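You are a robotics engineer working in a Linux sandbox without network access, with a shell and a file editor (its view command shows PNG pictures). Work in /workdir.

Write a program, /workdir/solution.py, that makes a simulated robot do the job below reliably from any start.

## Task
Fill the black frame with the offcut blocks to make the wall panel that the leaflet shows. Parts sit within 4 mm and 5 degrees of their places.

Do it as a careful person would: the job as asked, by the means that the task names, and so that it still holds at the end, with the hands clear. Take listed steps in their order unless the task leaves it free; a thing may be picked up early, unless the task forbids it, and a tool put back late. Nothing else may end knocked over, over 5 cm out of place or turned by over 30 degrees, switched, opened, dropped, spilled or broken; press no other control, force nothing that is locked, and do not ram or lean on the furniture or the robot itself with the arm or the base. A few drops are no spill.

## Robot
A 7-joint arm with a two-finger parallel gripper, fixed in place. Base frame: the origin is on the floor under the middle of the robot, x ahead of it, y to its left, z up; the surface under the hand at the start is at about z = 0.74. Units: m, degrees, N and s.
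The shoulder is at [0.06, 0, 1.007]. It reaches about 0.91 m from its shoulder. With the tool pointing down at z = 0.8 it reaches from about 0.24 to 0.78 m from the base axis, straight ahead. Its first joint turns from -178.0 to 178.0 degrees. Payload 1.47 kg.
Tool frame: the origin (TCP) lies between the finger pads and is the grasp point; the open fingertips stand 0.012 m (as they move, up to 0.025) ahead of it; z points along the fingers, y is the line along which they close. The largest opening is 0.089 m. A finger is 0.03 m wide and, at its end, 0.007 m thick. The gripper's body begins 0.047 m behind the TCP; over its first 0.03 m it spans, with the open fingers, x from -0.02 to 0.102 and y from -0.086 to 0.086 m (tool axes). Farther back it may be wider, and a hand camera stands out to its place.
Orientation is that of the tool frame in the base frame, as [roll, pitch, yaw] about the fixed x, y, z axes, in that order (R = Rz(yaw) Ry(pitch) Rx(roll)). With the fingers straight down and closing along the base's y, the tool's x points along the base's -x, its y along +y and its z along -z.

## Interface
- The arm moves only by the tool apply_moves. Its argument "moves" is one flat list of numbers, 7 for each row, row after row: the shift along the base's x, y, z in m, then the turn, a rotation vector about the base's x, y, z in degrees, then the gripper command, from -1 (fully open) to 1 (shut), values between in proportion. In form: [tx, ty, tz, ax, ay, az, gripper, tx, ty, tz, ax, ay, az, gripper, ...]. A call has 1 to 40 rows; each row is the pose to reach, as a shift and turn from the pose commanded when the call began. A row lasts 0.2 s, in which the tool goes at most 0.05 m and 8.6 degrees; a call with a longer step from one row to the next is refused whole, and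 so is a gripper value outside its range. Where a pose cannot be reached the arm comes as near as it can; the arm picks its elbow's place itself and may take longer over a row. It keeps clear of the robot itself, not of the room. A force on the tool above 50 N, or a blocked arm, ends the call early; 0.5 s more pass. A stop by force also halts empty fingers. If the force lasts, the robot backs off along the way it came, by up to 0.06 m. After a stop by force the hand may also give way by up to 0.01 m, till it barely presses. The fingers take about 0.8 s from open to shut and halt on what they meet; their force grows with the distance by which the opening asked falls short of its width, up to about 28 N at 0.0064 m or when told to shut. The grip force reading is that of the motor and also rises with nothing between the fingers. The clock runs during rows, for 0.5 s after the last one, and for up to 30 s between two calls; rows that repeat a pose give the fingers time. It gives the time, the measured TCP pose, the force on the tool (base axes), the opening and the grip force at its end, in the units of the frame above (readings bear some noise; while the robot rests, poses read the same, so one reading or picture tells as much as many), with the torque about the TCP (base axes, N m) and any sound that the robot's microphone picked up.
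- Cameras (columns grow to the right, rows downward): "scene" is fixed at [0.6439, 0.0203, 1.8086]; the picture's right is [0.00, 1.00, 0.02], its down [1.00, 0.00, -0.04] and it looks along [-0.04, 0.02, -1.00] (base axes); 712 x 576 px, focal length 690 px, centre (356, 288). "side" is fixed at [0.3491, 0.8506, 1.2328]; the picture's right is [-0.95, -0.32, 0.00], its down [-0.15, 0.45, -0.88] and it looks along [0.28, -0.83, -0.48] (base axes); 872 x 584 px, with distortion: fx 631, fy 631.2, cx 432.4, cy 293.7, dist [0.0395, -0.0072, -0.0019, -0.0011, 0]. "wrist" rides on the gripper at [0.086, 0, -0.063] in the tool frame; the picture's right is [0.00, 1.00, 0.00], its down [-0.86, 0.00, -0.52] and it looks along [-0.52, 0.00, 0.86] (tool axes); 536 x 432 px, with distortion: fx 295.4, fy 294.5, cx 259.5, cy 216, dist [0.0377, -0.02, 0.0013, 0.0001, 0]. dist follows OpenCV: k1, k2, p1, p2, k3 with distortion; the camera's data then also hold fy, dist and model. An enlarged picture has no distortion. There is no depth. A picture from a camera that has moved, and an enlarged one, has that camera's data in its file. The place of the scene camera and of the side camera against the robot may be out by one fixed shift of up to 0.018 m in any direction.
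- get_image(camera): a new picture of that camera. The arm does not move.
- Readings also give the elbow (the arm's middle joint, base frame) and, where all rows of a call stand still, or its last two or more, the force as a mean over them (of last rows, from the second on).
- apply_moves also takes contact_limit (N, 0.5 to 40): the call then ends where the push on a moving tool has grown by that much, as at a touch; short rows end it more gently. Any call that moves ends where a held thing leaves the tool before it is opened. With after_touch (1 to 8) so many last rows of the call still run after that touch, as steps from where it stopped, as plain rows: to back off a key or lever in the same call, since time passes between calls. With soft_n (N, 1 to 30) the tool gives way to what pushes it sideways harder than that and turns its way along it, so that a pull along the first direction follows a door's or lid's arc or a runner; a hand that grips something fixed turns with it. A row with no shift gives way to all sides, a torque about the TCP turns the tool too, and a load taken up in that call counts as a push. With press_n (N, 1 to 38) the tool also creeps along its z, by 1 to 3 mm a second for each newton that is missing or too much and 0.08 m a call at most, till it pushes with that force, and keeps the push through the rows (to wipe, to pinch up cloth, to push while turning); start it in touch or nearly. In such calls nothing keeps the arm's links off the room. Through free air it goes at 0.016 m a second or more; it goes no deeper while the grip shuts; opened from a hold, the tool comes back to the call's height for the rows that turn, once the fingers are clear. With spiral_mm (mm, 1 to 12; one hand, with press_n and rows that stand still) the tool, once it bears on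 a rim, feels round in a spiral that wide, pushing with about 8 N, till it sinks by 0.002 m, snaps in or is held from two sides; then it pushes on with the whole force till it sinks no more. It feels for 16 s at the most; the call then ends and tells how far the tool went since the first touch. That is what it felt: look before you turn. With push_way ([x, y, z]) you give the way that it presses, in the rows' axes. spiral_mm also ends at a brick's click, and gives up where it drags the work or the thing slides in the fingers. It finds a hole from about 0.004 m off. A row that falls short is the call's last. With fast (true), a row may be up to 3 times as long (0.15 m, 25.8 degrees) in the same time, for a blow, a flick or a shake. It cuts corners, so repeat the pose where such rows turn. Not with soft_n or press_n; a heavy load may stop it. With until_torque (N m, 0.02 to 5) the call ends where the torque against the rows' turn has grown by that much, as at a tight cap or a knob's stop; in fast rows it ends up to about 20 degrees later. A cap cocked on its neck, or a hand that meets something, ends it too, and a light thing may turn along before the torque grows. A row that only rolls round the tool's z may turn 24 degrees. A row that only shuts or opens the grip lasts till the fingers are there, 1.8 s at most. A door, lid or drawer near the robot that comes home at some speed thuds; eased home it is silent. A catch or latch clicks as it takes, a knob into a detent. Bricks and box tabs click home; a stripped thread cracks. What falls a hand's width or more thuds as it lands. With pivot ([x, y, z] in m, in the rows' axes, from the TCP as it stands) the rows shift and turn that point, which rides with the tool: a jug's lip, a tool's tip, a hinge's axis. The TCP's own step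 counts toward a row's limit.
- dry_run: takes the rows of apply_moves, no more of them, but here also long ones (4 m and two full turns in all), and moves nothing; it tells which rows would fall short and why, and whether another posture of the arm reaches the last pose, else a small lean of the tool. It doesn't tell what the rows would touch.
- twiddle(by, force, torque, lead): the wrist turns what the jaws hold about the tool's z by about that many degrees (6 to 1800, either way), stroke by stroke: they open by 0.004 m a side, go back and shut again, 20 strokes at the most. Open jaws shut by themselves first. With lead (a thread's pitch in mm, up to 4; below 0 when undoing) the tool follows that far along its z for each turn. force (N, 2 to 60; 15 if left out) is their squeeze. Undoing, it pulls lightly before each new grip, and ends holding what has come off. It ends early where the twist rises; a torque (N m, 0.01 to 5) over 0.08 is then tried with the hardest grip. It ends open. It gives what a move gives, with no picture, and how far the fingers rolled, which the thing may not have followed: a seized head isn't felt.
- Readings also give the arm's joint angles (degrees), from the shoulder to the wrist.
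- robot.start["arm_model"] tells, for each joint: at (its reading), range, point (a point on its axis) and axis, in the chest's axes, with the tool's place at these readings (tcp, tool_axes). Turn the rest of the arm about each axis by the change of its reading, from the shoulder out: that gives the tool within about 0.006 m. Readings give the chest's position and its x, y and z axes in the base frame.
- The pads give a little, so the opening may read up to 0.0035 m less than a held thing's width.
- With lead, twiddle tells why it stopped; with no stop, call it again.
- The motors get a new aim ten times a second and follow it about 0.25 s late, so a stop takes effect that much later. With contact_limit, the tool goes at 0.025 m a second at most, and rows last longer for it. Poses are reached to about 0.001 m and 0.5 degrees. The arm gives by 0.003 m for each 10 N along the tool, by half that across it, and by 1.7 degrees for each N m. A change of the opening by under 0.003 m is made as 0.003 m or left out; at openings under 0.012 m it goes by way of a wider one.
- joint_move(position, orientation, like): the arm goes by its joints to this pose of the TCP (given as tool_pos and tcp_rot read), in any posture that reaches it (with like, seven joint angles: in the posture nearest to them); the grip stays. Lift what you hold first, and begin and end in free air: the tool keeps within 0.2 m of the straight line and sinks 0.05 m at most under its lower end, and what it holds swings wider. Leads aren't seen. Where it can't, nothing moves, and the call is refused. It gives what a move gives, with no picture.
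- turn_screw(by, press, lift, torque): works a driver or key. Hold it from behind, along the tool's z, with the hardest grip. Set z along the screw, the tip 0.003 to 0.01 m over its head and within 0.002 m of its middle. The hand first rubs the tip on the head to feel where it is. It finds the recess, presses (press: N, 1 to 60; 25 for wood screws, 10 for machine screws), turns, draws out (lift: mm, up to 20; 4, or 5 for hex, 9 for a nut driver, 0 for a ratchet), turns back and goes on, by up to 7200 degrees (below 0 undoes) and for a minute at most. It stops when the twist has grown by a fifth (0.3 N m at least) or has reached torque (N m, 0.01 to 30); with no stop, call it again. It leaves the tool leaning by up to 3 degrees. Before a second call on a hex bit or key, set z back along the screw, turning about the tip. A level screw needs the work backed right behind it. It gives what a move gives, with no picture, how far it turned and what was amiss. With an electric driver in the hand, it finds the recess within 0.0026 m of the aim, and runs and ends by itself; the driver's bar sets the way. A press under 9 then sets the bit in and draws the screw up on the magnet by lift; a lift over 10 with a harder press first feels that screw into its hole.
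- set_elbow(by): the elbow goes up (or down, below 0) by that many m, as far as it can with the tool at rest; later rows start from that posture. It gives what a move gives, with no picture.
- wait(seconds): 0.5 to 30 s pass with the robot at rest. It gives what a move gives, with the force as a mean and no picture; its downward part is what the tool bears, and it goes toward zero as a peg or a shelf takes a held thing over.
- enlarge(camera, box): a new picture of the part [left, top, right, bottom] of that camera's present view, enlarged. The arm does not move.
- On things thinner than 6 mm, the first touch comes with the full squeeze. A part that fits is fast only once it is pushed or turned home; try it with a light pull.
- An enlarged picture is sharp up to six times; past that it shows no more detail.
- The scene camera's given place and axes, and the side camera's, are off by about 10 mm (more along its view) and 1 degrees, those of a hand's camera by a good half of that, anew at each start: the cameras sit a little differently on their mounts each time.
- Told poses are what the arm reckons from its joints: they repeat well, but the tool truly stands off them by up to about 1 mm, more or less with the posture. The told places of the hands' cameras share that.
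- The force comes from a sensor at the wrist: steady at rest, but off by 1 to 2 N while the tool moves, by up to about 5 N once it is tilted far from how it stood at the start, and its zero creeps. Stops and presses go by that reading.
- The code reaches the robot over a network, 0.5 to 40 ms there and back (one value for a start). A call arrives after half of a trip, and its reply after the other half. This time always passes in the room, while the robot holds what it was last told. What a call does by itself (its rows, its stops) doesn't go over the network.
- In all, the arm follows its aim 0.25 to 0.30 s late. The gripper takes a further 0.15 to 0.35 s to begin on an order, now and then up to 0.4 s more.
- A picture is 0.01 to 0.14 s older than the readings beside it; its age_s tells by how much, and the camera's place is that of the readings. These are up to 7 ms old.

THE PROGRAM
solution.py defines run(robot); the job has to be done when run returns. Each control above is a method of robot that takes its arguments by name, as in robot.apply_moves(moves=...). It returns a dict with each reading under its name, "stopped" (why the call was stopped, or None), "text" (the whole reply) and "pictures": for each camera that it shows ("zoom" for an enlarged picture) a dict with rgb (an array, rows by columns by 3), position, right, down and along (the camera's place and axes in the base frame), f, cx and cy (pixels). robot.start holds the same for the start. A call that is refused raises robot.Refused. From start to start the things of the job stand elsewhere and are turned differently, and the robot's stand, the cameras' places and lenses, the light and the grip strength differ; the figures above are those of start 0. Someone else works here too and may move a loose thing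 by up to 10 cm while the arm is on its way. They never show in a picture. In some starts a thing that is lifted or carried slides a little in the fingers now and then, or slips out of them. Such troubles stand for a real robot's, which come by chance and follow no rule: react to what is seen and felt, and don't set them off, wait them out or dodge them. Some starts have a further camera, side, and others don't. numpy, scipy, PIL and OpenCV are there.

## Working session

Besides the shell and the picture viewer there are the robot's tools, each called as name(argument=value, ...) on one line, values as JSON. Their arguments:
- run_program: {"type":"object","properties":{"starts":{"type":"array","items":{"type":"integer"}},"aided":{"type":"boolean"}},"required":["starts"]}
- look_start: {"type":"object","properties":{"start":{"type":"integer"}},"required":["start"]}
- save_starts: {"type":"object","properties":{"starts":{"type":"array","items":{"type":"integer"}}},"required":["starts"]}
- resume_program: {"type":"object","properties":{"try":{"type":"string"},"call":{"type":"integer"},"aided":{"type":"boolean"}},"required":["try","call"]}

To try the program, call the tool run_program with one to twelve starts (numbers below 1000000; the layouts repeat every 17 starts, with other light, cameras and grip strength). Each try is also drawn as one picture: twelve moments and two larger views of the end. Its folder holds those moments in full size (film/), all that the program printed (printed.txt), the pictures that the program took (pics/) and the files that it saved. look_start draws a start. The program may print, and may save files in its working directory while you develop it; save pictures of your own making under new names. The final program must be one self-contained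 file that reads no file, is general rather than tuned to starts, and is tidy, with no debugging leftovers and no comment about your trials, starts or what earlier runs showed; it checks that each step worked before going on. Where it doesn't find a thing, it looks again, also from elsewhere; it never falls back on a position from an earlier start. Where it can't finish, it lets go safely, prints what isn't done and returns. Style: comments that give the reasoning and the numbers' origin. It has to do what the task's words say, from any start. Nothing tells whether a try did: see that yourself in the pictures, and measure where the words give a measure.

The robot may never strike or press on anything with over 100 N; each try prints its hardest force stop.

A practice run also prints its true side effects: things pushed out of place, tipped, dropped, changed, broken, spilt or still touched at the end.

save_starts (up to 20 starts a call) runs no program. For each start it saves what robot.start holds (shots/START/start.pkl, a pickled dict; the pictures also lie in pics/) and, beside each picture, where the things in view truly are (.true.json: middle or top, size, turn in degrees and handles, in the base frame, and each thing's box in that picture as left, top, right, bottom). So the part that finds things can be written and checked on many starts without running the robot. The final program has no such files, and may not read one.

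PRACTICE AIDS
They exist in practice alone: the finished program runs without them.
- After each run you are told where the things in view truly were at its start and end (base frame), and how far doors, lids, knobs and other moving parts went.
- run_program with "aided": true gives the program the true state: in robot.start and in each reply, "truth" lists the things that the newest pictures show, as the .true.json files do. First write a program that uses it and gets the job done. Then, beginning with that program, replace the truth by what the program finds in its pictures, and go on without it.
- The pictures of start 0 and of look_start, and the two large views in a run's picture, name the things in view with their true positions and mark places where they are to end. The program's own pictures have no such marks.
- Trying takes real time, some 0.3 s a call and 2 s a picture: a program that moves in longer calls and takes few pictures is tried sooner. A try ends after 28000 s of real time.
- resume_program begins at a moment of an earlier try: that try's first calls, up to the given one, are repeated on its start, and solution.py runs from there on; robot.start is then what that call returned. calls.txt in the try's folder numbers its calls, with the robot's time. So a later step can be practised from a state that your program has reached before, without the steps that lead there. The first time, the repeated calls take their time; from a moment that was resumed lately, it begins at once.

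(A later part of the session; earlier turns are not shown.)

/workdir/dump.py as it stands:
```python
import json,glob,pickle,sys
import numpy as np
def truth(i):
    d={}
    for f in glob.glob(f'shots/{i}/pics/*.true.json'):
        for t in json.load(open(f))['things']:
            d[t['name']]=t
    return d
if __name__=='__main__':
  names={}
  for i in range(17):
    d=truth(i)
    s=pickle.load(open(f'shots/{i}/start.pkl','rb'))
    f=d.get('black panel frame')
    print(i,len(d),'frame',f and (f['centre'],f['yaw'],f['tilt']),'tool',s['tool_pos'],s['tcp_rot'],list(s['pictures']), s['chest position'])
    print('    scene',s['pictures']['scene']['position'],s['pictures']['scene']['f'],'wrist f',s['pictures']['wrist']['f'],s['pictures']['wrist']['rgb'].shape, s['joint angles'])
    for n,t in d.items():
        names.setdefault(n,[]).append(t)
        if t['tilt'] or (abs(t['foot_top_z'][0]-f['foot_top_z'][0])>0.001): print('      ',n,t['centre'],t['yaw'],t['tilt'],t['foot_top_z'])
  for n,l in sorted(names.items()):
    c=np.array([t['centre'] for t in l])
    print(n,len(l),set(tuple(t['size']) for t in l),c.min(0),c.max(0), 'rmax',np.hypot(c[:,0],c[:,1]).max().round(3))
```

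```bash
cd /workdir; cat parts/42_leaflet* parts/45_blocks* parts/50_grasp*
```

```text
# ------------------------------------------------------------------ the leaflet

# Measured on the leaflet, from the middle of its drawing, x to the right and y up.
DRAWING = np.array([0.362, 0.258])            # outside of the black border
DRAWN_UNIT, DRAWN_PITCH = 0.0284, 0.0486
BOARD = box_between((-0.195, -0.145, -0.25), (0.237, 0.170, 0.003))   # with room for the stand behind it
WORD_END = 0.219                              # in the margin, THIN ends at 0.215 and THICK at 0.223
TO_WHITE = np.array([1.0, 0.0, 0.0])


class Piece:
    """One block of the leaflet: its place, and the real block that is to fill it."""

    def __init__(self, row, first, units, thin, colour):
        self.row, self.first, self.thin, self.colour = row, first, thin, colour
        self.length, self.block = units * UNIT, None
        self.x = (first + units / 2 - ROW_UNITS / 2) * UNIT      # in the frame's axes
        self.y = ((ROW_COUNT - 1) / 2 - row) * PITCH

    def __str__(self):
        kind = "thin" if self.thin else "thick"
        return f"the {kind} {self.length * 1000:.0f} mm block of row {self.row + 1}, {self.first * UNIT * 1000:.0f} mm from the left"


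def dark_quadrilaterals(view):
    """Outlines that may be the drawing's black border, clockwise, the largest first."""
    bright = cv2.GaussianBlur(view.rgb.max(axis=2).astype(np.float32), (0, 0), 0.7)
    found = []
    for share in (0.35, 0.5, 0.65):
        dark = (bright < share * ndimage.maximum_filter(bright, 15)).astype(np.uint8)
        for contour in cv2.findContours(dark, cv2.RETR_LIST, cv2.CHAIN_APPROX_NONE)[0]:
            area = cv2.contourArea(contour)
            if area > 0.02 * dark.size:
                corners = cv2.approxPolyDP(cv2.convexHull(contour), 0.1 * np.sqrt(area), True)
                if len(corners) == 4 and abs(cv2.contourArea(corners) / area - 1) < 0.1:
                    found.append(corners[:, 0].astype(np.float32))
    return sorted(found, key=cv2.contourArea, reverse=True)


def fit_drawing(view, T):
    """Lay the drawing on the outside of its border: its pose, and the share of the border that shows."""
    along = np.linspace(-0.45, 0.45, 25)[:, None]
    sides = [(np.array(middle), np.array(way)) for sign in (-0.5, 0.5)
             for middle, way in (((0, sign, 0), (1, 0, 0)), ((sign, 0, 0), (0, 1, 0)))]
    points = np.vstack([(middle + along * way) * (*DRAWING, 0) for middle, way in sides])
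    ways = np.repeat([way for _, way in sides], len(along), axis=0)
    for reach in (0.008, 0.005, 0.003, 0.002, 0.002):
        samples = to_world(T, points), ways @ T[:3, :3].T, np.ones(len(points))
        edges = Edges(view, Box(T, (*DRAWING, 0)), samples, reach, outward=TO_WHITE)
        T = nudged(T, robust_step([edges], [edges.by_motion(T)], reach, [0.05] * 3 + [0.2] * 3, 0)[0])
    return T, edges.hits(0.001).sum() / len(points)


def find_drawing(view):
    """The pose of the drawing, upright and on a board that stands on the table, or None."""
    lens = np.array([[view.f, 0, view.middle[0]], [0, view.f, view.middle[1]], [0, 0, 1]])
    model = np.array([(-1, 1, 0), (1, 1, 0), (1, -1, 0), (-1, -1, 0)]) * (*DRAWING, 0) / 2
    for corners in dark_quadrilaterals(view):
        solved = [cv2.solvePnP(model, np.roll(corners, k, axis=0), lens, None)[1:] for k in range(4)]
        T = max((view.camera @ pose(t.ravel(), turn(r.ravel())) for r, t in solved), key=lambda T: T[2, 1])
        T, share = fit_drawing(view, T)
        if share > 0.7 and abs(to_world(T, (0, -DRAWING[1] / 2, 0))[2] - TABLE) < 0.035:
            return T
    return None


def read_drawing(view, T):
    """The pieces that the drawing shows, or None where it does not read as whole rows of blocks."""
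    def tones(x, y):
        points = to_world(T, np.dstack(np.meshgrid(x, y, 0)))
        return view.sample(view.tones, points) if view.sample(view.free, points).min() > 0.99 else None

    pieces = []
    for row in range(ROW_COUNT):
        y = ((ROW_COUNT - 1) / 2 - row) * DRAWN_PITCH
        # Along the row at 20 samples a unit, above and below the printed length.
        x = (np.arange(20 * ROW_UNITS + 1) / 20 - ROW_UNITS / 2) * DRAWN_UNIT
        strip = tones(x, y + np.array([-17, -15, -13, -11, 11, 13, 15, 17]) / 1000)
        x = np.arange(0.187, 0.228, 0.0005)
        word = tones(x, y + np.linspace(-0.004, 0.004, 9))
        if strip is None or word is None:
            return None
        ink = word[..., 0].mean(axis=0)
        ink = (ink.max() - ink) / max(np.ptp(ink), 1e-6)
        thin = x[ink > 0.4].max() < WORD_END if (ink > 0.4).any() else True
        strip = strip.mean(axis=0)
        change = np.linalg.norm(strip[3:] - strip[:-3], axis=1)
        joints = [k for k in range(1, ROW_UNITS) if change[20 * k - 5:20 * k + 3].max() > 0.12]
        for first, last in zip([0] + joints, joints + [ROW_UNITS]):
            colour = np.median(strip[20 * first + 5:20 * last - 4], axis=0)
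            pieces.append(Piece(row, first, last - first, thin, colour))
    return pieces if all(np.isclose(piece.length, LENGTHS).any() for piece in pieces) else None


# ------------------------------------------------------------------ the blocks

COARSE = (0.005, 0.004, 0.003, 0.002, 0.0015, 0.001)   # how far the rounds of a fit look for edges


class Block(Box):
    """A wooden block: x along its length, z up through its thickness."""

    FLAT = (0.01, 0.01, FIXED, FIXED, FIXED, 0.15, 0.001)     # it lies on a known level
    LOOSE = (0.01, 0.01, 0.006, 0.2, 0.2, 0.15, 0.0007)
    HELD = (0.005, 0.0015, 0.002, 0.003, 0.08, 0.01, FIXED)   # the pads square it up, but it may slide

    @property
    def thin(self):
        return self.size[2] < (THIN + THICK) / 2

    @property
    def flat(self):
        return tilt_of(self.T) < 0.002

    def edges(self, views, reach, others):
        return [Edges(view, self, box_edges(self, view.eye, BEVEL), reach, [*others, *view.held])
                for view in showing(views, self) or views[:1]]

    def by_size(self, edges):
        return edges.normals @ self.T[:3, 2] * (to_local(self.T, edges.points)[:, 2] > 0)

    def changed(self, step):
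        """Its underside stays put when its thickness changes."""
        nominal = THIN if self.thin else THICK
        growth = np.clip(self.size[2] + step[6], nominal - 0.001, nominal + 0.001) - self.size[2]
        return Block(nudged(self.T, step[:6] + (0, 0, growth / 2, 0, 0, 0)), self.size + UP * growth)

    def rating(self, views, others):
        """How well the views bear the block out, from 0 to 1; its worst side counts for much."""
        edges = self.edges(views, 0.0015, others)
        local = np.vstack([to_local(self.T, e.points) for e in edges]) / self.size * 2
        prior, hits = (np.concatenate(x) for x in zip(*((e.prior, e.hits(0.0008)) for e in edges)))
        sides = [sign * local[:, axis] > 0.9 for axis in (0, 1) for sign in (-1, 1)]
        shares = [(prior[side] @ hits[side] + 0.3) / (prior[side].sum() + 0.6) for side in sides]
        return (0.6 * np.mean(shares) + 0.4 * min(shares)) * min(1.0, prior.sum() / 10)

    def refit(self, views, others, reaches=COARSE):
        """The block laid on the views, and its rating."""
        (block,), _ = fit(views, [self], [self.FLAT if self.flat else self.LOOSE], reaches, others)
        return block, block.rating(views, others)


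def lying(xy, yaw, level, length, thickness):
    return Block(level_pose((*xy, level + thickness / 2), yaw), (length, WIDTH, thickness))


def showing(views, box):
    """The views that have the middle of a box in sight."""
    return [view for view in views if view.sees(box.centre)]


def near(box, others, within=0.0):
    return [other for other in others if math.dist(other.centre, box.centre) < other.radius + box.radius + within]


def top_of(box):
    return box.corners()[:, 2].max()


def top_faces(views, low, high, tops, least):
    """Spots that look like a block's top face, the best first: (score, xy, yaw, height, length)."""
    ground = Ground(low, high, 0.002)
    sizes = [(length - BEVEL, WIDTH - BEVEL) for length in LENGTHS]
    spots = [(score, xy, yaw, top, size[0] + BEVEL) for top in tops
             for score, size, xy, yaw in ground.rectangles(ground.edge_field(views, top), sizes, least)]
    return sorted(spots, key=lambda spot: -spot[0])


class Scene:
    """The things that blocks lie on or beside."""

    def __init__(self, mat, frame, board):
        self.table = box_between((0.1, -1, TABLE - 0.1), (1.2, 1, TABLE))
        self.mat, self.frame, self.board = mat, frame, board

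    @property
    def floor(self):
        """The frame without its rim and ribs."""
        return Box(nudged(self.frame.T, (0, 0, -DEPTH / 2, 0, 0, 0)), FRAME_SIZE - UP * DEPTH)

    def clearance(self, block, others):
        """How far a block is from what could bear it; below zero where it would be sunk into something."""
        least = min(block.gap(thing) for thing in [self.table, self.mat, self.floor, self.board] + others)
        return least if least < 0 else max(0, min(least, block.gap(self.frame)))

    def guesses(self, xy, yaw, top, length, others):
        """Ways for a block to lie with the middle of its top face near a spot: flat, or leaning."""
        bearers = [self.table, self.mat, self.floor, self.frame] + others
        for thickness in (THIN, THICK):
            for thing in bearers:
                level = top_of(thing)
                if abs(level + thickness - top) < 0.008 and thing.distance((*xy, level)) < 0.004:
                    block = lying(xy, yaw, level, length, thickness)
                    if self.clearance(block, others) > -0.003:
                        yield block
            flat = lying(xy, yaw, top - thickness, length, thickness)
            for way in np.arange(8) * np.pi / 4:
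                # It leans down toward this way, by about the height of the mat's edge over half its span.
                down = np.array([np.cos(way), np.sin(way), 0])
                span = np.abs(down @ flat.T[:3, :3]) @ flat.size
                lean = turn(np.cross(UP, down) * min(0.42, 0.022 / span))
                block = Block(nudged(pose((*xy, top), lean @ flat.T[:3, :3]), (0, 0, -thickness / 2, 0, 0, 0)), flat.size)
                if abs(self.clearance(block, others)) < 0.007 and self.propped(block, bearers, 0.007):
                    yield block

    @staticmethod
    def propped(block, bearers, slack):
        """Whether something bears the raised half of a leaning block."""
        under = to_world(block.T, np.array(list(itertools.product(*[np.linspace(-0.5, 0.5, 7)] * 2, [-0.5]))) * block.size)
        raised = under[under[:, 2] > max(under[:, 2].mean() - 0.002, under[:, 2].min() + 0.004)]
        return any(top_of(thing) > under[:, 2].min() + 0.003 and np.any(thing.distance(raised) < slack) for thing in bearers)

    def search(self, views, spots, known, wanted):
        """The blocks at these spots, but for the known ones; it stops once it is sure of all that are wanted."""
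        sure, unsure = [], []
        for _, xy, yaw, top, length in spots:
            if len(sure) >= wanted:
                break
            core = lying(xy, yaw, top - 0.008, length, 0.004)
            others = near(core, known + [block for block, _ in sure], 0.04)
            if len(showing(views, core)) < 2 or any(core.gap(t) < -0.003 for t in others + [self.board, self.floor]):
                continue
            best = None, 0.0
            for guess in sorted(self.guesses(xy, yaw, top, length, others), key=lambda guess: not guess.flat):
                if best[1] > 0.7 and not guess.flat:
                    break
                block, rating = guess.refit(views, others)
                if not block.flat:   # a leaning block has more freedom to fit, and must do better
                    rating = rating - 0.04 if self.propped(block, [self.mat, self.frame] + others, 0.004) else 0
                if rating > best[1] and abs(self.clearance(block, others)) < 0.004:
                    best = block, rating
            if best[1] > 0.55:
                (sure if best[1] > 0.7 else unsure).append(best)
        for block, rating in sorted(unsure, key=lambda item: -item[1]):
            if all(block.gap(other) > -0.003 for other, _ in sure):
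                sure.append((block, rating))
        return [block for block, _ in sure]

    def colour(self, views, block, blocks):
        """The tones of a block's top face against those of the nearest bare mat, which shares its light."""
        grid = np.array(list(itertools.product(np.linspace(-0.4, 0.4, 7), np.linspace(-0.35, 0.35, 5), [0.5])))
        face = to_world(block.T, grid * block.size)
        bare = Ground(block.centre - 0.2, block.centre + 0.2, 0.008).points(TABLE + MAT).reshape(-1, 3)
        bare = bare[np.all(np.abs(to_local(self.mat.T, bare)[:, :2]) < self.mat.size[:2] / 2 - 0.008, axis=1)]
        things = near(block, blocks, 0.2) + [self.frame]
        bare = bare[np.min([thing.distance(bare) for thing in things], axis=0) > 0.014]
        bare = bare[np.argsort(block.distance(bare))[:60]]
        found = []
        for view in showing(views, block):
            top, mat = (points[view.sample(view.free, points) > 0.99] for points in (face, bare))
            if len(top) > 10 and len(mat) > 10:
                found.append(np.median(view.sample(view.tones, top), axis=0) - np.median(view.sample(view.tones, mat), axis=0))
        return np.median(found, axis=0) if found else np.full(3, np.nan)


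# ------------------------------------------------------------------ grasps

PLAY = 0.007      # of each open finger; the gaps between the laid-out blocks are some 30 mm
HOVER = 0.055     # the hand looks at a block from this far back before it goes down

# Height of the fingertips over a block's underside.  Once the block sits in its channel, they must
# clear the rim, and for a thick block the thin rows beside it.
THIN_HOLD, THICK_HOLD = DEPTH + 0.0015, THIN + 0.0035


class Grasp:
    """A way to hold a block.  Only a plain one, square across its middle, suits the frame."""

    def __init__(self, block, quarter, pitch=0.0, roll=0.0, along=0.0):
        self.width = block.size[1 - quarter % 2]
        self.opening = self.width + 2 * PLAY
        self.plain = not (quarter % 2 or pitch or roll or along)
        self.cost = 0.3 * (quarter % 2) + abs(pitch) + 4 * abs(roll) + 12 * abs(along)
        if self.plain:
            height = THIN_HOLD if block.thin else THICK_HOLD
        else:   # deeper, as far as the lowest corner of a leaning finger allows
            height = max(block.size[2] - 0.02, 0.004) + FINGER / 2 * abs(np.sin(pitch))
        tips = level_pose((0, 0, height - block.size[2] / 2), quarter * np.pi / 2) @ tool_down((along, 0, 0), 0)
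        tips = tips @ pose(rotation=turn((0, pitch, 0)) @ turn((roll, 0, 0)))
        self.on_block = backed_off(tips, tip_length(self.width))


def grasps(block):
    """Ways to hold a block, the plainest first.  Leaning the hand adds reach, or gets it past things."""
    found = []
    for quarter in range(4):
        if block.size[1 - quarter % 2] + 2 * PLAY < WIDEST:
            spare = block.size[quarter % 2] / 2 - 0.02
            alongs = (0, -spare / 2, spare / 2, -spare, spare) if spare > 0.01 else (0,)
            found += [Grasp(block, quarter, pitch, roll, along) for along in alongs
                      for pitch in np.radians(np.arange(-50, 51, 10)) for roll in np.radians((0, -7, 7, -14, 14))]
    return sorted(found, key=lambda grasp: grasp.cost)


def is_clear(boxes, things, margin):
    return all(box.gap(thing) > margin for box in boxes for thing in near(box, things, margin))
```

```bash
cd /workdir; cat parts/60_job*; cat dev/tail.py dev/lib.py dev/r1.py
```

```text
# ------------------------------------------------------------------ the job

class Trouble(Exception):
    """Something is not as it was last seen, or a step did not work."""


class Job:
    def __init__(self, robot):
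        self.arm = Arm(robot)
        self.camera = Camera(robot, self.arm)
        self.scene = None
        self.pieces, self.strays = [], []   # strays are blocks that the leaflet has no place for
        self.held = None                    # the block in the hand, in the tool's axes
        self.tint = None                    # colours of the blocks less those of the leaflet

    def blocks(self, but=None):
        return [piece.block for piece in self.pieces if piece.block and piece is not but] + self.strays

    # ---- moving

    def hand(self, T, opening):
        return [box.carried_by(T) for box in hand_boxes(opening) + ([self.held] if self.held else [])]

    def can_pass(self, T):
        """Whether the arm reaches a pose in free air, with the hand clear of the leaflet."""
        boards = [self.scene.board] if self.scene else []
        return is_clear(self.hand(T, max(self.arm.opening, self.arm.width)), boards, 0.008) and self.arm.reaches(T)

    def can_work(self, T, opening, others, margin=0.0008):
        """Whether the hand fits at a pose down among the things."""
        scene, boxes = self.scene, [box.carried_by(T) for box in hand_boxes(opening)]
        return (is_clear(boxes, [scene.table, scene.mat, scene.frame] + others, margin)
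                and is_clear(boxes, [scene.board], 0.008) and self.arm.reaches(T))

    def raised(self, T):
        """The pose, lifted where need be till the hand and its load pass 15 mm over everything.

        No higher than that, so that a block that slips out does not fall far.
        """
        safe = max([TABLE + MAT + THICK] + [top_of(block) for block in self.blocks()]) + 0.015
        boxes = self.hand(T, min(self.arm.opening, self.arm.width))
        return shifted(T, UP * max(0.0, safe - min(box.corners()[:, 2].min() for box in boxes)))

    def travel(self, goal):
        """Lift the hand clear and take it to a pose over the things, round the leaflet if need be."""
        start, goal = self.raised(self.arm.aim), self.raised(goal)
        middle = (start[:3, 3] + goal[:3, 3]) / 2
        twists = [twist_and_lean(T)[0] for T in (start, goal)]
        routes = [[goal]]
        for radius, twist in itertools.product((0.55, 0.45, 0.35), (np.mean(twists), *twists)):
            place = np.r_[unit(middle[:2]) * radius, middle[2]]
            routes.append([tool_down(place, azimuth(place) + twist), goal])
        for route in routes:
            path = [self.raised(T) for A, B in zip([start] + route, route) for T in path_between(A, B, 0.03)]
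            if all(self.can_pass(T) for T in path[1::2]):
                break
        else:
            raise Trouble("there is no free way for the hand")
        if not self.arm.follow(path_between(self.arm.aim, start, 0.015) + path + [goal]):
            raise Trouble(f"the arm stopped on its way ({self.arm.stopped})")

    def within_reach(self, T):
        """A pose for looking, drawn in toward the middle of the arm's reach till it can be taken."""
        for _ in range(30):
            if self.can_pass(T):
                break
            T = shifted(T, 0.02 * unit(np.array([0.45, 0, T[2, 3]]) - T[:3, 3]))
        return T

    def look_from(self, T):
        self.travel(self.within_reach(T))
        return self.camera.take(self.held)

    def straighten_up(self):
        """Bring the elbow back up where it has wandered; that swings the hand, so do it high up."""
        if abs(self.arm.joints[2]) > np.radians(35):
            place = np.r_[unit(self.arm.T[:2, 3]) * 0.45, 1.05]
            self.travel(tool_down(place, azimuth(place) + twist_and_lean(self.arm.aim)[0]))
            self.arm.unwind(self.arm.aim)

    # ---- looking

    def look_round(self):
        """Find the frame, the mat and the leaflet, and read the leaflet."""
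        self.arm.unwind(tool_down((0.45, 0, 1.1), np.pi / 2))
        views = []
        for x, z in ((0.55, 1.17), (0.45, 1.2), (0.65, 1.12)):
            views += [self.look_from(tool_down((x, side * y, z), side * np.pi / 2))
                      for side, y in ((1, -0.1), (1, 0.2), (-1, 0.1), (-1, -0.2))]
            frame = search_frame(views, (0.2, -0.6), (1.0, 0.6))
            if frame:
                break
        else:
            raise Trouble("the frame is not to be seen")
        mat = find_mat(views, frame)
        self.scene = Scene(mat, frame, BOARD.carried_by(self.read_leaflet(mat)))

    def read_leaflet(self, mat):
        """The leaflet stands behind the mat.  Look at it from either side, and farther round if need be."""
        for shift, side in itertools.product((0, 0.2, -0.2, 0.4, -0.4), (-1, 1)):
            target = mat.centre + (0.27, shift, 0.12)
            self.straighten_up()
            view = self.look_from(self.camera.aimed(target + (-0.36, side * 0.22, 0.36), target))
            T = find_drawing(view)
            if T is not None:
                outline = view.project(to_world(T, CORNERS * (0.25, 0.16, 0) + (0.02, 0, 0)))
                close = self.camera.take(None, outline.min(axis=0), outline.max(axis=0))
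                self.pieces = read_drawing(close, fit_drawing(close, T)[0])
                if self.pieces:
                    return T
        self.pieces = []
        raise Trouble("the leaflet cannot be read")

    def along_mat(self, x, y, z, heading):
        """A tool pose over the mat: y runs along its length, and the heading counts from its depth."""
        mat = self.scene.mat
        T = level_pose(mat.centre, wrap(yaw_of(mat.T), np.pi / 2))
        return T @ tool_down((x, y, z), heading)

    def sweep(self, variant=0):
        """Views of the whole mat, out and back with the camera turned, so that it sees all from two sides."""
        self.straighten_up()
        self.arm.set_opening(WIDEST)
        half, views = self.scene.mat.size.max() / 2, []
        shift, height = ((0.0, 0.28), (0.05, 0.22), (-0.05, 0.25))[variant % 3]
        for side, x in ((-1, 0.07), (1, -0.04)):
            for y in np.linspace(half - 0.03, 0.10 - half, 7):
                views.append(self.look_from(self.along_mat(x + shift, side * y, height, side * np.pi / 2)))
        return views

    def calibrate(self, views):
        """Find how the camera truly sits, from the frame and the plainest blocks seen from many places."""
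        scene = self.scene
        views = views + [self.look_from(self.along_mat(x, y, 0.12, np.radians(heading))) for x, y, heading in
                         ((-0.02, -0.17, 90), (0.03, -0.2, 0), (0.03, 0.2, 0), (-0.02, 0.17, -90))]
        (frame,), _ = fit(views, [scene.frame], [Frame.LYING], (0.012, 0.008) + COARSE, calibrate=True)
        blocks = []
        for _, xy, yaw, top, length in top_faces(views[:-4], *self.area(), TABLE + MAT + np.array([THIN, THICK]), 0.7):
            block = lying(xy, yaw, TABLE + MAT, length, top - TABLE - MAT)
            if block.gap(scene.mat) < 0.001 and is_clear([block], blocks + [frame, scene.board], 0):
                blocks.append(block)
        things, _ = fit(views, [frame] + blocks, [Frame.SHADED] + [Block.FLAT] * len(blocks), COARSE, calibrate=True)
        frame, side = things[0], hanger_side(views, things[0])
        if abs(side) < 0.2:
            raise Trouble("the frame's hanger is not to be seen")
        scene.frame = frame if side > 0 else Frame(nudged(frame.T, (0, 0, 0, 0, 0, np.pi)), frame.size)
        scene.mat = find_mat(views[:-4], frame)

    def area(self):
        """The mat and the strip of table round it."""
        corners = self.scene.mat.corners()
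        return corners.min(axis=0) - 0.13, corners.max(axis=0) + 0.13

    def move_frame(self, frame):
        """Take a new place of the frame, and of the blocks that lie in it."""
        change = frame.T @ np.linalg.inv(self.scene.frame.T)
        for piece in self.pieces:
            if self.is_done(piece):
                piece.block = piece.block.carried_by(change)
        self.scene.frame = frame

    def refind_frame(self, views):
        old, loose = self.scene.frame, [p.block for p in self.pieces if p.block and not self.is_done(p)]
        frame = search_frame(views, old.centre - 0.33, old.centre + 0.33, loose + [self.scene.board])
        if frame is None:
            raise Trouble("the frame is not to be seen")
        yaw = yaw_of(old.T) + wrap(yaw_of(frame.T) - yaw_of(old.T), np.pi)
        self.move_frame(Frame(level_pose(frame.centre, yaw), old.size))
        self.move_frame(fit(views, [self.scene.frame], [Frame.LYING], COARSE[2:], self.blocks())[0][0])

    def take_stock(self, views):
        """Check the known blocks against the views, search for the rest, and give each piece its block."""
        scene, known, blocks = self.scene, self.blocks(), []
        for old in known:
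            block, rating = old.refit(views, [other for other in known if other is not old], COARSE[2:])
            if rating > (0.45 if block.gap(scene.frame) < 0 else 0.6):   # in the frame, neighbours hide its sides
                blocks.append(block)
        tops = TABLE + THIN + 0.013 * np.arange(6 if known else 3)   # a dropped block may lie on others
        if len(blocks) < len(self.pieces):
            blocks += scene.search(views, top_faces(views, *self.area(), tops, 0.18), blocks, len(self.pieces) - len(blocks))
        colours = np.array([scene.colour(views, block, blocks) for block in blocks]).reshape(-1, 3)
        printed = np.array([piece.colour for piece in self.pieces])
        tint = np.nanmean(colours, axis=0) - printed.mean(axis=0) if self.tint is None else self.tint
        cost = np.nan_to_num(np.linalg.norm(colours - tint - printed[:, None], axis=2), nan=1.0).clip(0, 0.3)
        cost += [[abs(block.size[0] - piece.length) > 0.005 or block.thin != piece.thin for block in blocks]
                 for piece in self.pieces]
        pairs = [(i, j) for i, j in zip(*optimize.linear_sum_assignment(cost)) if cost[i, j] < 0.3]
        for i, piece in enumerate(self.pieces):
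            piece.block = next((blocks[j] for k, j in pairs if k == i), None)
        self.strays = [block for j, block in enumerate(blocks) if all(j != k for _, k in pairs)]
        if len(pairs) == len(self.pieces) and self.tint is None:
            self.tint = np.mean([colours[j] - printed[i] for i, j in pairs], axis=0)

    def is_done(self, piece):
        """Whether its block lies in its place.  One that is 2.5 mm to the side would ride on a rib."""
        if piece.block is None or not piece.block.flat:
            return False
        T = np.linalg.inv(self.scene.frame.T) @ piece.block.T
        return (abs(T[0, 3] - piece.x) < 0.0035 and abs(T[1, 3] - piece.y) < 0.0025
                and abs(wrap(yaw_of(T), np.pi)) < np.radians(4) and abs(piece.block.gap(self.scene.floor)) < 0.001)

    # ---- picking up

    def choose_grasp(self, block, others, heading=0.0, plain=False):
        """The plainest grasp that is free; of the two ways round, the one that turns the hand less."""
        def turning(grasp):
            return grasp.cost + 0.01 * abs(twist_and_lean(block.T @ grasp.on_block)[0] - heading)

        for grasp in sorted([Grasp(block, 0), Grasp(block, 2)] if plain else grasps(block), key=turning):
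            T = block.T @ grasp.on_block
            if (self.can_work(T, grasp.opening, others) and self.can_work(T, grasp.width, others)
                    and self.can_work(backed_off(T, HOVER / 2), grasp.opening, others)
                    and self.can_pass(self.raised(backed_off(T, HOVER))) and self.can_pass(shifted(T, UP * 0.06))):
                return grasp
        return None

    def pick(self, piece, heading):
        """Take the piece's block from where it lies; gives the grasp."""
        arm, others = self.arm, self.blocks(but=piece)
        grasp = self.choose_grasp(piece.block, others, heading)
        if grasp is None:
            raise Trouble(f"there is no way to take hold of {piece}")
        arm.opening = grasp.opening
        self.travel(backed_off(piece.block.T @ grasp.on_block, HOVER))
        block, rating = piece.block.refit([self.camera.take()], others)
        note("look", rating, block, piece.block)
        if rating < 0.5:
            piece.block = None
            raise Trouble(f"{piece} is no longer where it was")
        piece.block, T = block, block.T @ grasp.on_block
        arm.move(backed_off(T, (arm.T[2, 3] - T[2, 3]) / -T[2, 2]))
        if not arm.feel(T):
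            raise Trouble(f"the fingers met something on the way down to {piece}")
        arm.set_opening(grasp.width - 0.012)   # well short of its width, for the full force
        if not -0.005 < arm.width - grasp.width < 0.002:
            raise Trouble(f"the fingers did not close on {piece}")
        self.held, piece.block = block.carried_by(np.linalg.inv(arm.T)), None
        self.held.T[1, 3] = 0   # the pads have centred it
        note("held", arm.width, grasp.cost, self.held)
        return grasp

    # ---- setting down

    def see_held(self, view, grasp):
        """Measure how the block sits in the fingers."""
        if self.arm.width < grasp.width - 0.006:
            raise Trouble("a block slipped from the fingers")
        view.held, spread = [], Block.HELD if grasp.plain else Block.LOOSE
        (block,), _ = fit([view], [self.held.carried_by(view.tool)], [spread], (0.007,) + COARSE)
        rating, view.held = block.rating([view], []), [block]
        note("in hand", rating, block.carried_by(np.linalg.inv(view.tool)), self.held)
        if rating > 0.45:
            self.held = block.carried_by(np.linalg.inv(view.tool))
        return rating > 0.45

    def tool_for(self, T):
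        """The tool pose that puts the held block at T, with the camera toward T's x if it holds it plainly."""
        flip = level_pose((0, 0, 0), 0 if self.held.T[0, 0] > 0 else np.pi)
        return T @ flip @ np.linalg.inv(self.held.T)

    def height_over(self, level):
        return self.held.carried_by(self.arm.T).corners()[:, 2].min() - level

    def release(self, grasp):
        """Let go and lift the fingers clear; gives the block as it was left."""
        block = self.held.carried_by(self.arm.T)
        self.arm.set_opening(grasp.width + 0.010)
        self.held = None
        self.arm.move(self.raised(backed_off(self.arm.aim, HOVER)), 0.015)
        return block

    def free_place(self, grasp):
        """The nearest pose on the mat where the held block can be set down, and then taken plainly."""
        scene, others, here = self.scene, self.blocks(), self.arm.T
        spots = Ground(*self.area(), 0.015).points(TABLE + MAT + 0.01).reshape(-1, 3)
        room = np.min([thing.distance(spots) for thing in others + [scene.frame]], axis=0)
        spots = spots[(room > WIDTH / 2 + 0.012) & (scene.mat.distance(spots - UP * 0.01) < 0.001)]
< truncated lines 280-283 >
...ying(spot[:2], yaw, TABLE + MAT, *self.held.size[::2])
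            on_mat = np.all(np.abs(to_local(scene.mat.T, block.corners())[:, :2]) < scene.mat.size[:2] / 2 - 0.005)
            if on_mat and is_clear([block], others + [scene.frame], 0.012):
                T = self.tool_for(block.T)
                if (self.can_work(T, grasp.opening, others) and self.can_pass(self.raised(backed_off(T, HOVER)))
                        and self.can_pass(self.raised(T)) and self.choose_grasp(block, others, plain=True)):
                    return block.T
        raise Trouble("there is no free place on the mat")

    def set_aside(self, piece, grasp):
        """Lay the held block flat on a free part of the mat."""
        self.travel(self.arm.aim)
        self.see_held(self.camera.take(self.held), grasp)
        place = self.free_place(grasp)
        self.travel(self.tool_for(place))
        self.see_held(self.camera.take(self.held), grasp)
        self.travel(self.tool_for(place))
        self.arm.feel(shifted(self.tool_for(place), -UP * 0.006), slow=0.016)
        note("aside", self.height_over(TABLE + MAT))
        if self.height_over(TABLE + MAT) > 0.008:
            raise Trouble("something lies where the block was to be set down")
        block = self.release(grasp)
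        piece.block = lying(block.centre[:2], yaw_of(block.T), TABLE + MAT, *block.size[::2])

    def row_start(self, row):
        """The end (-1 or 1 along the frame's x) from which a row is filled.

        The camera must be on that side, to see the joint, and the last joint allows only some headings.
        """
        frame = self.scene.frame.T
        places = [frame @ pose((x, (ROW_COUNT // 2 - row) * PITCH, 0.03)) for x in (-0.12, 0.12)]

        def strain(end):
            heading = yaw_of(frame) + (np.pi if end < 0 else 0)
            return max(abs(twist_and_lean(tool_down(T[:3, 3], heading))[0]) for T in places)

        begun = [np.sign(piece.x) for piece in self.pieces if piece.row == row and self.is_done(piece)
                 and abs(piece.x) + piece.length / 2 > ROW_UNITS * UNIT / 2 - 0.001]
        return begun[0] if len(begun) == 1 else min((-1, 1), key=strain)

    def beside(self, piece, side):
        """The piece next to this one toward an end of the row, or None at the rim."""
        joint = piece.x + side * piece.length / 2
        return next((other for other in self.pieces if other.row == piece.row
                     and abs(other.x - side * other.length / 2 - joint) < 0.001), None)

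    def limit(self, piece, side):
        """How far toward an end of the row the piece's middle can go (along the frame's x), or None."""
        other = self.beside(piece, side)
        if other is None:
            return side * (INSIDE[0] - piece.length) / 2
        if self.is_done(other):
            return to_local(self.scene.frame.T, other.block.centre)[0] - side * (other.length + piece.length) / 2
        return None

    def seat(self, piece, end):
        """Where the block goes down into its channel, and how far it is then pushed toward the row's start.

        A row has 2 mm to spare.  Each block goes down clear of the last and is pushed up to it,
        so that all the spare room is left for the row's last block.
        """
        back, front = self.limit(piece, end), self.limit(piece, -end)
        if back is None:
            x, push = piece.x, 0.0
        elif front is None:
            x, push = back - end * 0.0025, 0.0031
        else:
            x, push = (back + front) / 2, 0.0
        z = top_of(self.scene.floor) + self.held.size[2] / 2 - self.scene.frame.centre[2]
        return self.scene.frame.T @ level_pose((x, piece.y, z), np.pi if end < 0 else 0), push

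    def see_frame(self, view, piece):
        """Measure the frame and the piece's neighbours in a view from close over its place."""
        near_by = [p for p in (self.beside(piece, -1), self.beside(piece, 1)) if p and self.is_done(p)]
        (frame,), doubt = fit([view], [self.scene.frame], [Frame.NUDGED], COARSE[1:], self.blocks())
        share = agreement(frame.edges([view], 0.0015, self.blocks()), 0.0008)
        note("frame", share, doubt[0][[0, 1, 5]] * 1000, frame, self.scene.frame)
        if share < 0.4 or doubt[0, 1] > 0.0008 or (doubt[0, 0] > 0.0008 and not near_by):
            raise Trouble("the frame is no longer where it was")
        self.move_frame(frame)
        for other in near_by:
            block, rating = other.block.refit([view], self.blocks(but=other), COARSE[2:])
            note("neighbour", rating, block, other.block)
            other.block = block
            if rating < 0.4 or not self.is_done(other):
                raise Trouble(f"{other} is no longer in its place")

    def place(self, piece, grasp, end):
        """Set the held block into its place; False where it sits too badly in the fingers for that."""
        arm = self.arm
        self.travel(self.tool_for(self.seat(piece, end)[0]))
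        for _ in range(5):
            view = self.camera.take(self.held)
            seen = self.see_held(view, grasp)
            self.see_frame(view, piece)
            seat, push = self.seat(piece, end)
            T = self.tool_for(seat)
            if not seen or not self.can_work(T, grasp.width + 0.010, self.blocks(), margin=-0.002):
                return False
            above = shifted(T, UP * (arm.aim[2, 3] - T[2, 3]))
            far_off = math.dist(above[:3, 3], arm.T[:3, 3]) > 0.005 or np.trace(above[:3, :3].T @ arm.T[:3, :3]) < 2.997
            self.travel(above)
            if far_off:
                continue
            floor, down = top_of(self.scene.floor), shifted(T, -UP * 0.003)
            arm.feel(down, slow=0.013)
            note("down", self.height_over(floor) * 1000, arm.force, to_local(seat, self.held.carried_by(arm.T).centre) * 1000)
            if 0.0022 < self.height_over(floor) < DEPTH - 0.0005:   # on a bevel: a firmer push lets it slide in
                arm.feel(down, limit=8.0, slow=0.013)
                note("again", self.height_over(floor) * 1000, arm.force)
            if arm.width > grasp.width - 0.006 and self.height_over(floor) < 0.0022:
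                if push:
                    arm.move(shifted(arm.aim, seat[:3, 0] * push + UP * 0.0008), 0.0016)
                    note("pushed", arm.force, to_local(seat, self.held.carried_by(arm.T).centre) * 1000)
                block = self.release(grasp)
                self.check_placed(piece, lying(block.centre[:2], yaw_of(block.T), floor, *block.size[::2]))
                return True
            self.travel(above)
        raise Trouble(f"{piece} does not go into its place")

    def check_placed(self, piece, block):
        view, others = self.camera.take(), self.blocks()
        piece.block = block
        self.see_frame(view, piece)
        piece.block, rating = block.refit([view], self.blocks(but=piece), COARSE[2:])
        note("placed", rating, (to_local(self.scene.frame.T, piece.block.centre)[:2] - (piece.x, piece.y)) * 1000,
             np.degrees(wrap(yaw_of(piece.block.T) - yaw_of(self.scene.frame.T), np.pi)))
        if rating < 0.45 or not self.is_done(piece):
            raise Trouble(f"{piece} did not stay in its place")

    # ---- the whole

    def next_piece(self):
        """Thin rows first, as the leaflet says, each from its start; gives the piece and that end."""
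        left = [piece for piece in self.pieces if not self.is_done(piece)]
        if not left:
            return None, 0
        row = min(left, key=lambda piece: (not piece.thin, piece.row)).row
        end = self.row_start(row)
        return max((piece for piece in left if piece.row == row), key=lambda piece: piece.x * end), end

    def lay(self, piece, end):
        note("lay", str(piece), end)
        self.straighten_up()
        if piece.block is None:
            raise Trouble(f"{piece} is not to be seen")
        frame = self.scene.frame
        heading = wrap(yaw_of(frame.T) + (np.pi if end < 0 else 0) - azimuth(frame.centre))
        grasp = self.pick(piece, heading)
        if not (grasp.plain and self.place(piece, grasp, end)):
            self.set_aside(piece, grasp)

    def build(self):
        self.look_round()
        views = self.sweep()
        self.calibrate(views)
        self.take_stock(views)
        note("stock", self)
        for _ in range(60):
            piece, end = self.next_piece()
            if piece is None:
                break
            self.lay(piece, end)


def run(robot):
    job = Job(robot)
    job.build()


# ---- dev only
import pickle, time, traceback
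np.set_printoptions(precision=2, suppress=True, linewidth=170)
_S = {"views": [], "t0": time.time(), "calls": 0, "job": None, "sim": 0}
def _fmt(x):
    if isinstance(x, (float, np.floating)): return "%.3f" % x if abs(x) < 0.1 else "%.2f" % x
    return str(x)
def note(tag, *a):
    a = list(a)
    if len(a) >= 2 and isinstance(a[-1], Box) and isinstance(a[-2], Box):
        D = np.linalg.inv(a[-1].T) @ a[-2].T
        a[-2:] = ["d", D[:3, 3] * 1000, np.degrees(turn_of(D[:3, :3])), "t%.1f" % (a[-2].size[2] * 1000)]
    elif a and isinstance(a[-1], Box):
        a[-1:] = [a[-1].centre * 1000]
    if tag == "stock":
        j = a[0]
        a = ["mount", j.camera.mount.error * 1000, "frame", j.scene.frame.centre * 1000, np.degrees(yaw_of(j.scene.frame.T)), j.scene.frame.size * 1000,
             "missing", [str(p) for p in j.pieces if not p.block], "strays", [(b.centre * 1000).round().tolist() + [b.size[0]] for b in j.strays],
             "leaning", [(round(p.length * 1000), round(np.degrees(tilt_of(p.block.T)))) for p in j.pieces if p.block and not p.block.flat],
             "".join("n" if p.thin else "K" for p in j.pieces)]
    _S["log"].write("%5.0f %5.0f v%-3d %s %s\n" % (time.time() - _S["t0"], _S["sim"], len(_S["views"]) - 1, tag, " ".join(_fmt(x) for x in a))); _S["log"].flush()
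_take, _read, _init, _run, _tinit = Camera.take, Arm.read, Job.__init__, run, Trouble.__init__
def _take2(self, *a, **k):
    v = _take(self, *a, **k); j = _S["job"]
    state = None if j.scene is None else dict(frame=(j.scene.frame.T, j.scene.frame.size), mat=(j.scene.mat.T, j.scene.mat.size), board=j.scene.board.T,
        blocks=[p.block and (p.block.T.copy(), p.block.size) for p in j.pieces], held=j.held and (j.held.T.copy(), j.held.size))
    _S["views"].append(dict(png=cv2.imencode(".png", v.rgb)[1], told=v.told, f=v.f, middle=v.middle, tool=v.tool, width=self.arm.width, mount=self.mount.error.copy(), state=state))
    return v
def _read2(self, reply):
    _read(self, reply); _S["sim"] = reply["time"]
    if self.stopped and "contact" not in str(self.stopped): note("STOP", self.stopped, np.degrees(self.joints).round())
def _init2(self, robot): _S["job"] = self; _init(self, robot)
def _tinit2(self, *a): _tinit(self, *a); note("TROUBLE", *a)
Camera.take, Arm.read, Job.__init__, Trouble.__init__ = _take2, _read2, _init2, _tinit2
def run(robot):
    _S.update(views=[], t0=time.time(), log=open("log.txt", "w"))
    try:
        _run(robot)
    except Exception:
        note("CRASH", traceback.format_exc()); print(traceback.format_exc()[-600:])
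    j = _S["job"]
    note("end", sum(j.is_done(p) for p in j.pieces))
    pickle.dump(dict(views=_S["views"], mount=j.camera.mount.error, pieces=[(p.row, p.first, round(p.length / UNIT), p.thin, p.colour) for p in j.pieces]), open("views.pkl", "wb"))
import glob,pickle,time,sys,re,json
sys.path.insert(0,'/workdir')
for _f in sorted(glob.glob('/workdir/parts/*.py')): exec(compile(open(_f).read(),_f,'exec'))
from dump import truth
np.set_printoptions(precision=3,suppress=True,linewidth=170)
def load(path):
    S,m=pickle.load(open(path,'rb')); mount=Mount(); V={}
    for tag,T,w,p in S: V.setdefault(tag,[]).append(View(p,mount,T,w))
    return V,mount
def datasets(): return [(int(re.search(r'start(\d+)',p).group(1)),p) for p in sorted(glob.glob('/workdir/runs/00[89]_start*/shots.pkl'))]
def draw(view,boxes,scale=1,col=(0,255,0)):
    im=cv2.resize(view.rgb[:,:,::-1].copy(),None,fx=scale,fy=scale,interpolation=cv2.INTER_CUBIC)
    for b in boxes:
        p,w,k=box_edges(b,view.eye,0.0015,0.003)
        for u,kk in zip(view.project(p),k):
            if kk==1 and abs(u).max()<5000: cv2.circle(im,tuple(((u+.5)*scale).astype(int)),0,col,-1)
    return im
def tile(ims,cols,name='pics/sheet.png'):
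    ims=list(ims)
    while len(ims)%cols: ims.append(ims[0]*0)
    cv2.imwrite(name,np.vstack([np.hstack(ims[k:k+cols]) for k in range(0,len(ims),cols)]))
def note(*a): pass
class Replay:
    def __init__(self,path):
        self.d=d=pickle.load(open(path+'/views.pkl','rb')); self.mount=Mount(); self.mount.correct(d['mount']); self.n=len(d['views'])
        self.pieces=[Piece(*p) for p in d['pieces']]
    def view(self,i):
        s=self.d['views'][i]; T=s['told']; st=s['state']
        p=dict(rgb=cv2.imdecode(s['png'],1),position=T[:3,3],right=T[:3,0],down=T[:3,1],along=T[:3,2],f=s['f'],cx=s['middle'][0]+.5,cy=s['middle'][1]+.5)
        return View(p,self.mount,s['tool'],s['width'],Block(*st['held']) if st and st['held'] else None)
    def views(self,a,b): return [self.view(i) for i in range(a,b)]
    def job(self,i):
        st=self.d['views'][i]['state']; j=Job.__new__(Job); j.pieces=self.pieces; j.strays=[]; j.tint=None; j.held=st['held'] and Block(*st['held'])
        j.scene=Scene(Box(*st['mat']),Frame(*st['frame']),Box(st['board'],BOARD.size))
        for p,b in zip(j.pieces,st['blocks']): p.block=b and Block(*b)
        return j
def crop(v,b,others=(),reach=.0015,half=66,scale=3):
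    c=v.project(b.centre); M=np.float32([[scale,0,(half-c[0])*scale],[0,scale,(half-c[1])*scale]])
    im=cv2.warpAffine(v.rgb[:,:,::-1],M,(int(2*half*scale),)*2,flags=cv2.INTER_CUBIC)
    im=(255*(im/255.)**.7).astype(np.uint8)
    e=b.edges([v],reach,others)[0]
    for p,q,k,h in zip(v.project(e.points),v.project(e.points+e.normals*e.offset[:,None]),e.prior,e.hits(.0008)):
        if k==1:
            cv2.circle(im,tuple(((p-c+half)*scale).astype(int)),2,(0,255,0) if h>.6 else (0,0,255),-1)
            cv2.line(im,tuple(((p-c+half)*scale).astype(int)),tuple(((q-c+half)*scale).astype(int)),(255,0,255))
    if hasattr(b,'rating'): cv2.putText(im,'%.2f'%b.rating([v],others),(5,20),0,.7,(0,255,255),2)
    return im
exec(open('dev/lib.py').read())
R=Replay('runs/010_start8'); j=R.job(24); V=R.views(6,20)
b=lying((.4555,-.326),np.radians(-89),.752,.12,.017); b,r=b.refit(V,j.blocks()); print(b.centre,r,len(showing(V,b)))
t=time.time(); sp=top_faces(V,*j.area(),TABLE+THIN+.013*np.arange(3),.18); print(time.time()-t,len(sp))
print([(i,round(float(s[0]),2),s[3],s[4]) for i,s in enumerate(sp) if np.hypot(*(s[1]-b.centre[:2]))<.015])
print(j.scene.colour(V,b,j.blocks()),j.pieces[8].colour)
tile([crop(v,b,j.blocks()) for v in showing(V,b)],4)
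tile([cv2.resize(R.view(i).rgb[:,:,::-1],(357,289),interpolation=cv2.INTER_AREA) for i in range(24)],5,'pics/leaf.png')
```

```bash
cd /workdir; sed -n 270,292p parts/60_job.py; cat runs/010_start8/log.txt; ls runs/010_start8 runs/010_start8/film; cat dump.py
```

```text
        self.held = None
        self.arm.move(self.raised(backed_off(self.arm.aim, HOVER)), 0.015)
        return block

    def free_place(self, grasp):
        """The nearest pose on the mat where the held block can be set down, and then taken plainly."""
        scene, others, here = self.scene, self.blocks(), self.arm.T
        spots = Ground(*self.area(), 0.015).points(TABLE + MAT + 0.01).reshape(-1, 3)
        room = np.min([thing.distance(spots) for thing in others + [scene.frame]], axis=0)
        spots = spots[(room > WIDTH / 2 + 0.012) & (scene.mat.distance(spots - UP * 0.01) < 0.001)]
        along = yaw_of(scene.mat.T) + np.arange(8) * np.pi / 4
        for spot, yaw in sorted(itertools.product(spots, along), key=lambda way: math.dist(way[0], here[:3, 3])
                                + 0.03 * abs(wrap(way[1] - yaw_of(here)))):
            block = lying(spot[:2], yaw, TABLE + MAT, *self.held.size[::2])
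            on_mat = np.all(np.abs(to_local(scene.mat.T, block.corners())[:, :2]) < scene.mat.size[:2] / 2 - 0.005)
            if on_mat and is_clear([block], others + [scene.frame], 0.012):
                T = self.tool_for(block.T)
                if (self.can_work(T, grasp.opening, others) and self.can_pass(self.raised(backed_off(T, HOVER)))
                        and self.can_pass(self.raised(T)) and self.choose_grasp(block, others, plain=True)):
                    return block.T
        raise Trouble("there is no free place on the mat")

    def set_aside(self, piece, grasp):
   97    68 v23  stock mount [  1.5   -4.31 -10.67   5.86  -3.51  -2.38] frame [609.77  29.39 760.  ] -90.03 [313.18 221.18  16.  ] missing ['the thin 120 mm block of row 3, 0 mm from the left'] strays [] leaning [] nnnnKKKKnnnKKKKnnnn
   97    68 v23  lay the thin 96 mm block of row 1, 0 mm from the left -1
  112   104 v24  look 0.86 d [ 0.28 -0.13  0.03] [ 0.   -0.    0.01] t16.7
  116   110 v24  held 0.036 0.000 [ 0.01  0.   24.37]
  120   113 v25  in hand 0.81 d [-0.36 -0.27 -0.  ] [-0.   -0.35 -0.06] t16.7
  120   113 v25  frame 0.83 [0.24 0.35 2.68] d [-0.15  0.   -0.  ] [-0.    0.    0.01] t16.0
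  124   117 v25  STOP stopped in row 13: the force on the tool changed by as much as was asked; the commanded pose now lies on the row's line, as far along as the tool got [  8.  45.   4.  81.  -4.  54. -77.]
  124   117 v25  down -0.13 [-0.1 -0.7  1. ] [ 0.15 -0.42  0.2 ]
  126   119 v25  pushed [ 0.7 -1.1 -0.9] [ 2.7  -0.01  0.6 ]
  129   122 v26  frame 0.87 [0.24 0.24 2.04] d [ 0.09 -0.23 -0.  ] [-0.    0.   -0.01] t16.0
  129   122 v26  placed 0.68 [-1.12 -0.21] 0.10
  129   122 v26  lay the thin 48 mm block of row 1, 96 mm from the left -1.00
  132   126 v27  look 0.85 d [-0.16 -0.19  0.07] [0.   0.   0.27] t18.0
  135   131 v27  held 0.036 0.000 [ 0.04  0.   23.7 ]
  140   136 v28  in hand 0.67 d [ 0.14 -0.07  0.45] [0.   0.33 0.  ] t18.0
  140   136 v28  frame 0.80 [1.2  0.29 3.13] d [ 0.16  0.04 -0.  ] [ 0.    0.   -0.02] t16.0
  140   136 v28  neighbour 0.67 d [0.45 0.08 0.07] [ 0. -0.  0.] t17.0
  144   140 v28  STOP stopped in row 13: the force on the tool changed by as much as was asked; the commanded pose now lies on the row's line, as far along as the tool got [  1.  43.   5.  84.  -4.  53. -82.]
  144   140 v28  down 0.56 [ 0.1 -0.4  0.5] [ 0.01 -0.29  0.65]
  146   142 v28  pushed [ 0.4 -1.9 -0.1] [ 2.33 -0.09  1.25]
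  149   145 v29  frame 0.87 [0.92 0.22 2.28] d [-0.38  0.02  0.  ] [-0.    0.    0.02] t16.0
  149   145 v29  neighbour 0.63 d [ 0.   -0.04  0.02] [ 0. -0. -0.] t17.0
  149   145 v29  placed 0.60 [-0.37 -0.2 ] 0.11
  149   145 v29  lay the thin 72 mm block of row 1, 144 mm from the left -1.00
  152   149 v30  look 0.78 d [-0.31 -0.09 -0.  ] [ 0.    0.   -0.03] t16.5
  156   155 v30  held 0.036 0.000 [-0.64  0.   24.13]
  160   158 v31  in hand 0.80 d [ 0.09 -0.23  0.29] [ 0.   -0.19 -0.01] t16.5
  160   158 v31  frame 0.90 [0.8  0.33 5.72] d [0.7  0.22 0.  ] [-0.   -0.    0.02] t16.0
  160   158 v31  neighbour 0.75 d [1.14 0.02 0.  ] [ 0.    0.   -0.08] t18.0
  164   163 v31  STOP stopped in row 13: the force on the tool changed by as much as was asked; the commanded pose now lies on the row's line, as far along as the tool got [ -4.  42.   4.  85.  -3.  52. -89.]
  164   163 v31  down 0.11 [-0.3 -0.3  0.4] [ 0.03 -0.52  0.29]
  166   164 v31  pushed [ 0.2 -1.1 -0.6] [2.88 0.18 1.39]
  169   168 v32  frame 0.90 [0.74 0.25 2.99] d [-0.36 -0.09 -0.  ] [ 0.    0.   -0.02] t16.0
  169   168 v32  neighbour 0.55 d [0.12 0.02 0.  ] [ 0.   -0.    0.02] t18.0
  169   168 v32  placed 0.67 [-1.35 -0.09] 0.12
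  169   168 v32  lay the thin 72 mm block of row 1, 216 mm from the left -1.00
  171   171 v33  look 0.87 d [ 0.14 -0.58  0.  ] [ 0.    0.   -0.11] t18.0
  175   176 v33  held 0.036 0.000 [-0.57  0.   23.6 ]
  179   180 v34  in hand 0.81 d [ 0.47 -0.05  0.59] [-0.    0.1  -0.01] t18.0
  179   180 v34  frame 0.88 [0.54 0.51 6.76] d [ 0.78 -0.02  0.  ] [ 0.   -0.   -0.05] t16.0
  179   180 v34  neighbour 0.67 d [1.06 0.11 0.1 ] [ 0.   -0.    0.04] t16.7
  183   184 v34  STOP stopped in row 13: the force on the tool changed by as much as was asked; the commanded pose now lies on the row's line, as far along as the tool got [-10.  43.   4.  84.  -4.  53. -95.]
  183   184 v34  down 0.39 [-0.9 -0.3  1.1] [ 0.11 -0.13  0.49]
  186   187 v35  frame 0.80 [0.45 0.47 5.3 ] d [-0.04  0.13 -0.  ] [-0.    0.    0.07] t16.0
  186   187 v35  neighbour 0.67 d [-0.34 -0.04  0.05] [-0.   -0.   -0.13] t16.8
  186   187 v35  placed 0.61 [1.26 0.18] -0.60
  186   187 v35  lay the thin 120 mm block of row 3, 0 mm from the left -1
  186   187 v35  TROUBLE the thin 120 mm block of row 3, 0 mm from the left is not to be seen
  186   187 v35  CRASH Traceback (most recent call last):
  File "solution.py", line 1454, in run
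    _run(robot)
    ~~~~^^^^^^^
  File "solution.py", line 1414, in run
    job.build()
    ~~~~~~~~~^^
  File "solution.py", line 1409, in build
    self.lay(piece, end)
    ~~~~~~~~^^^^^^^^^^^^
  File "solution.py", line 1392, in lay
    raise Trouble(f"{piece} is not to be seen")
<run_path>.Trouble: the thin 120 mm block of row 3, 0 mm from the left is not to be seen

  186   187 v35  end 4
runs/010_start8:
calls.txt
film
film.png
log.txt
pics
printed.txt
solution.py
views.pkl

runs/010_start8/film:
00_0s.png
01_14s.png
02_27s.png
03_42s.png
04_54s.png
05_68s.png
06_104s.png
07_117s.png
08_136s.png
09_153s.png
10_172s.png
11_187s.png
import json,glob,pickle,sys
import numpy as np
def truth(i):
    d={}
    for f in glob.glob(f'shots/{i}/pics/*.true.json'):
        for t in json.load(open(f))['things']:
            d[t['name']]=t
    return d
if __name__=='__main__':
  names={}
  for i in range(17):
    d=truth(i)
    s=pickle.load(open(f'shots/{i}/start.pkl','rb'))
    f=d.get('black panel frame')
    print(i,len(d),'frame',f and (f['centre'],f['yaw'],f['tilt']),'tool',s['tool_pos'],s['tcp_rot'],list(s['pictures']), s['chest position'])
    print('    scene',s['pictures']['scene']['position'],s['pictures']['scene']['f'],'wrist f',s['pictures']['wrist']['f'],s['pictures']['wrist']['rgb'].shape, s['joint angles'])
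    for n,t in d.items():
        names.setdefault(n,[]).append(t)
        if t['tilt'] or (abs(t['foot_top_z'][0]-f['foot_top_z'][0])>0.001): print('      ',n,t['centre'],t['yaw'],t['tilt'],t['foot_top_z'])
  for n,l in sorted(names.items()):
    c=np.array([t['centre'] for t in l])
    print(n,len(l),set(tuple(t['size']) for t in l),c.min(0),c.max(0), 'rmax',np.hypot(c[:,0],c[:,1]).max().round(3))
```

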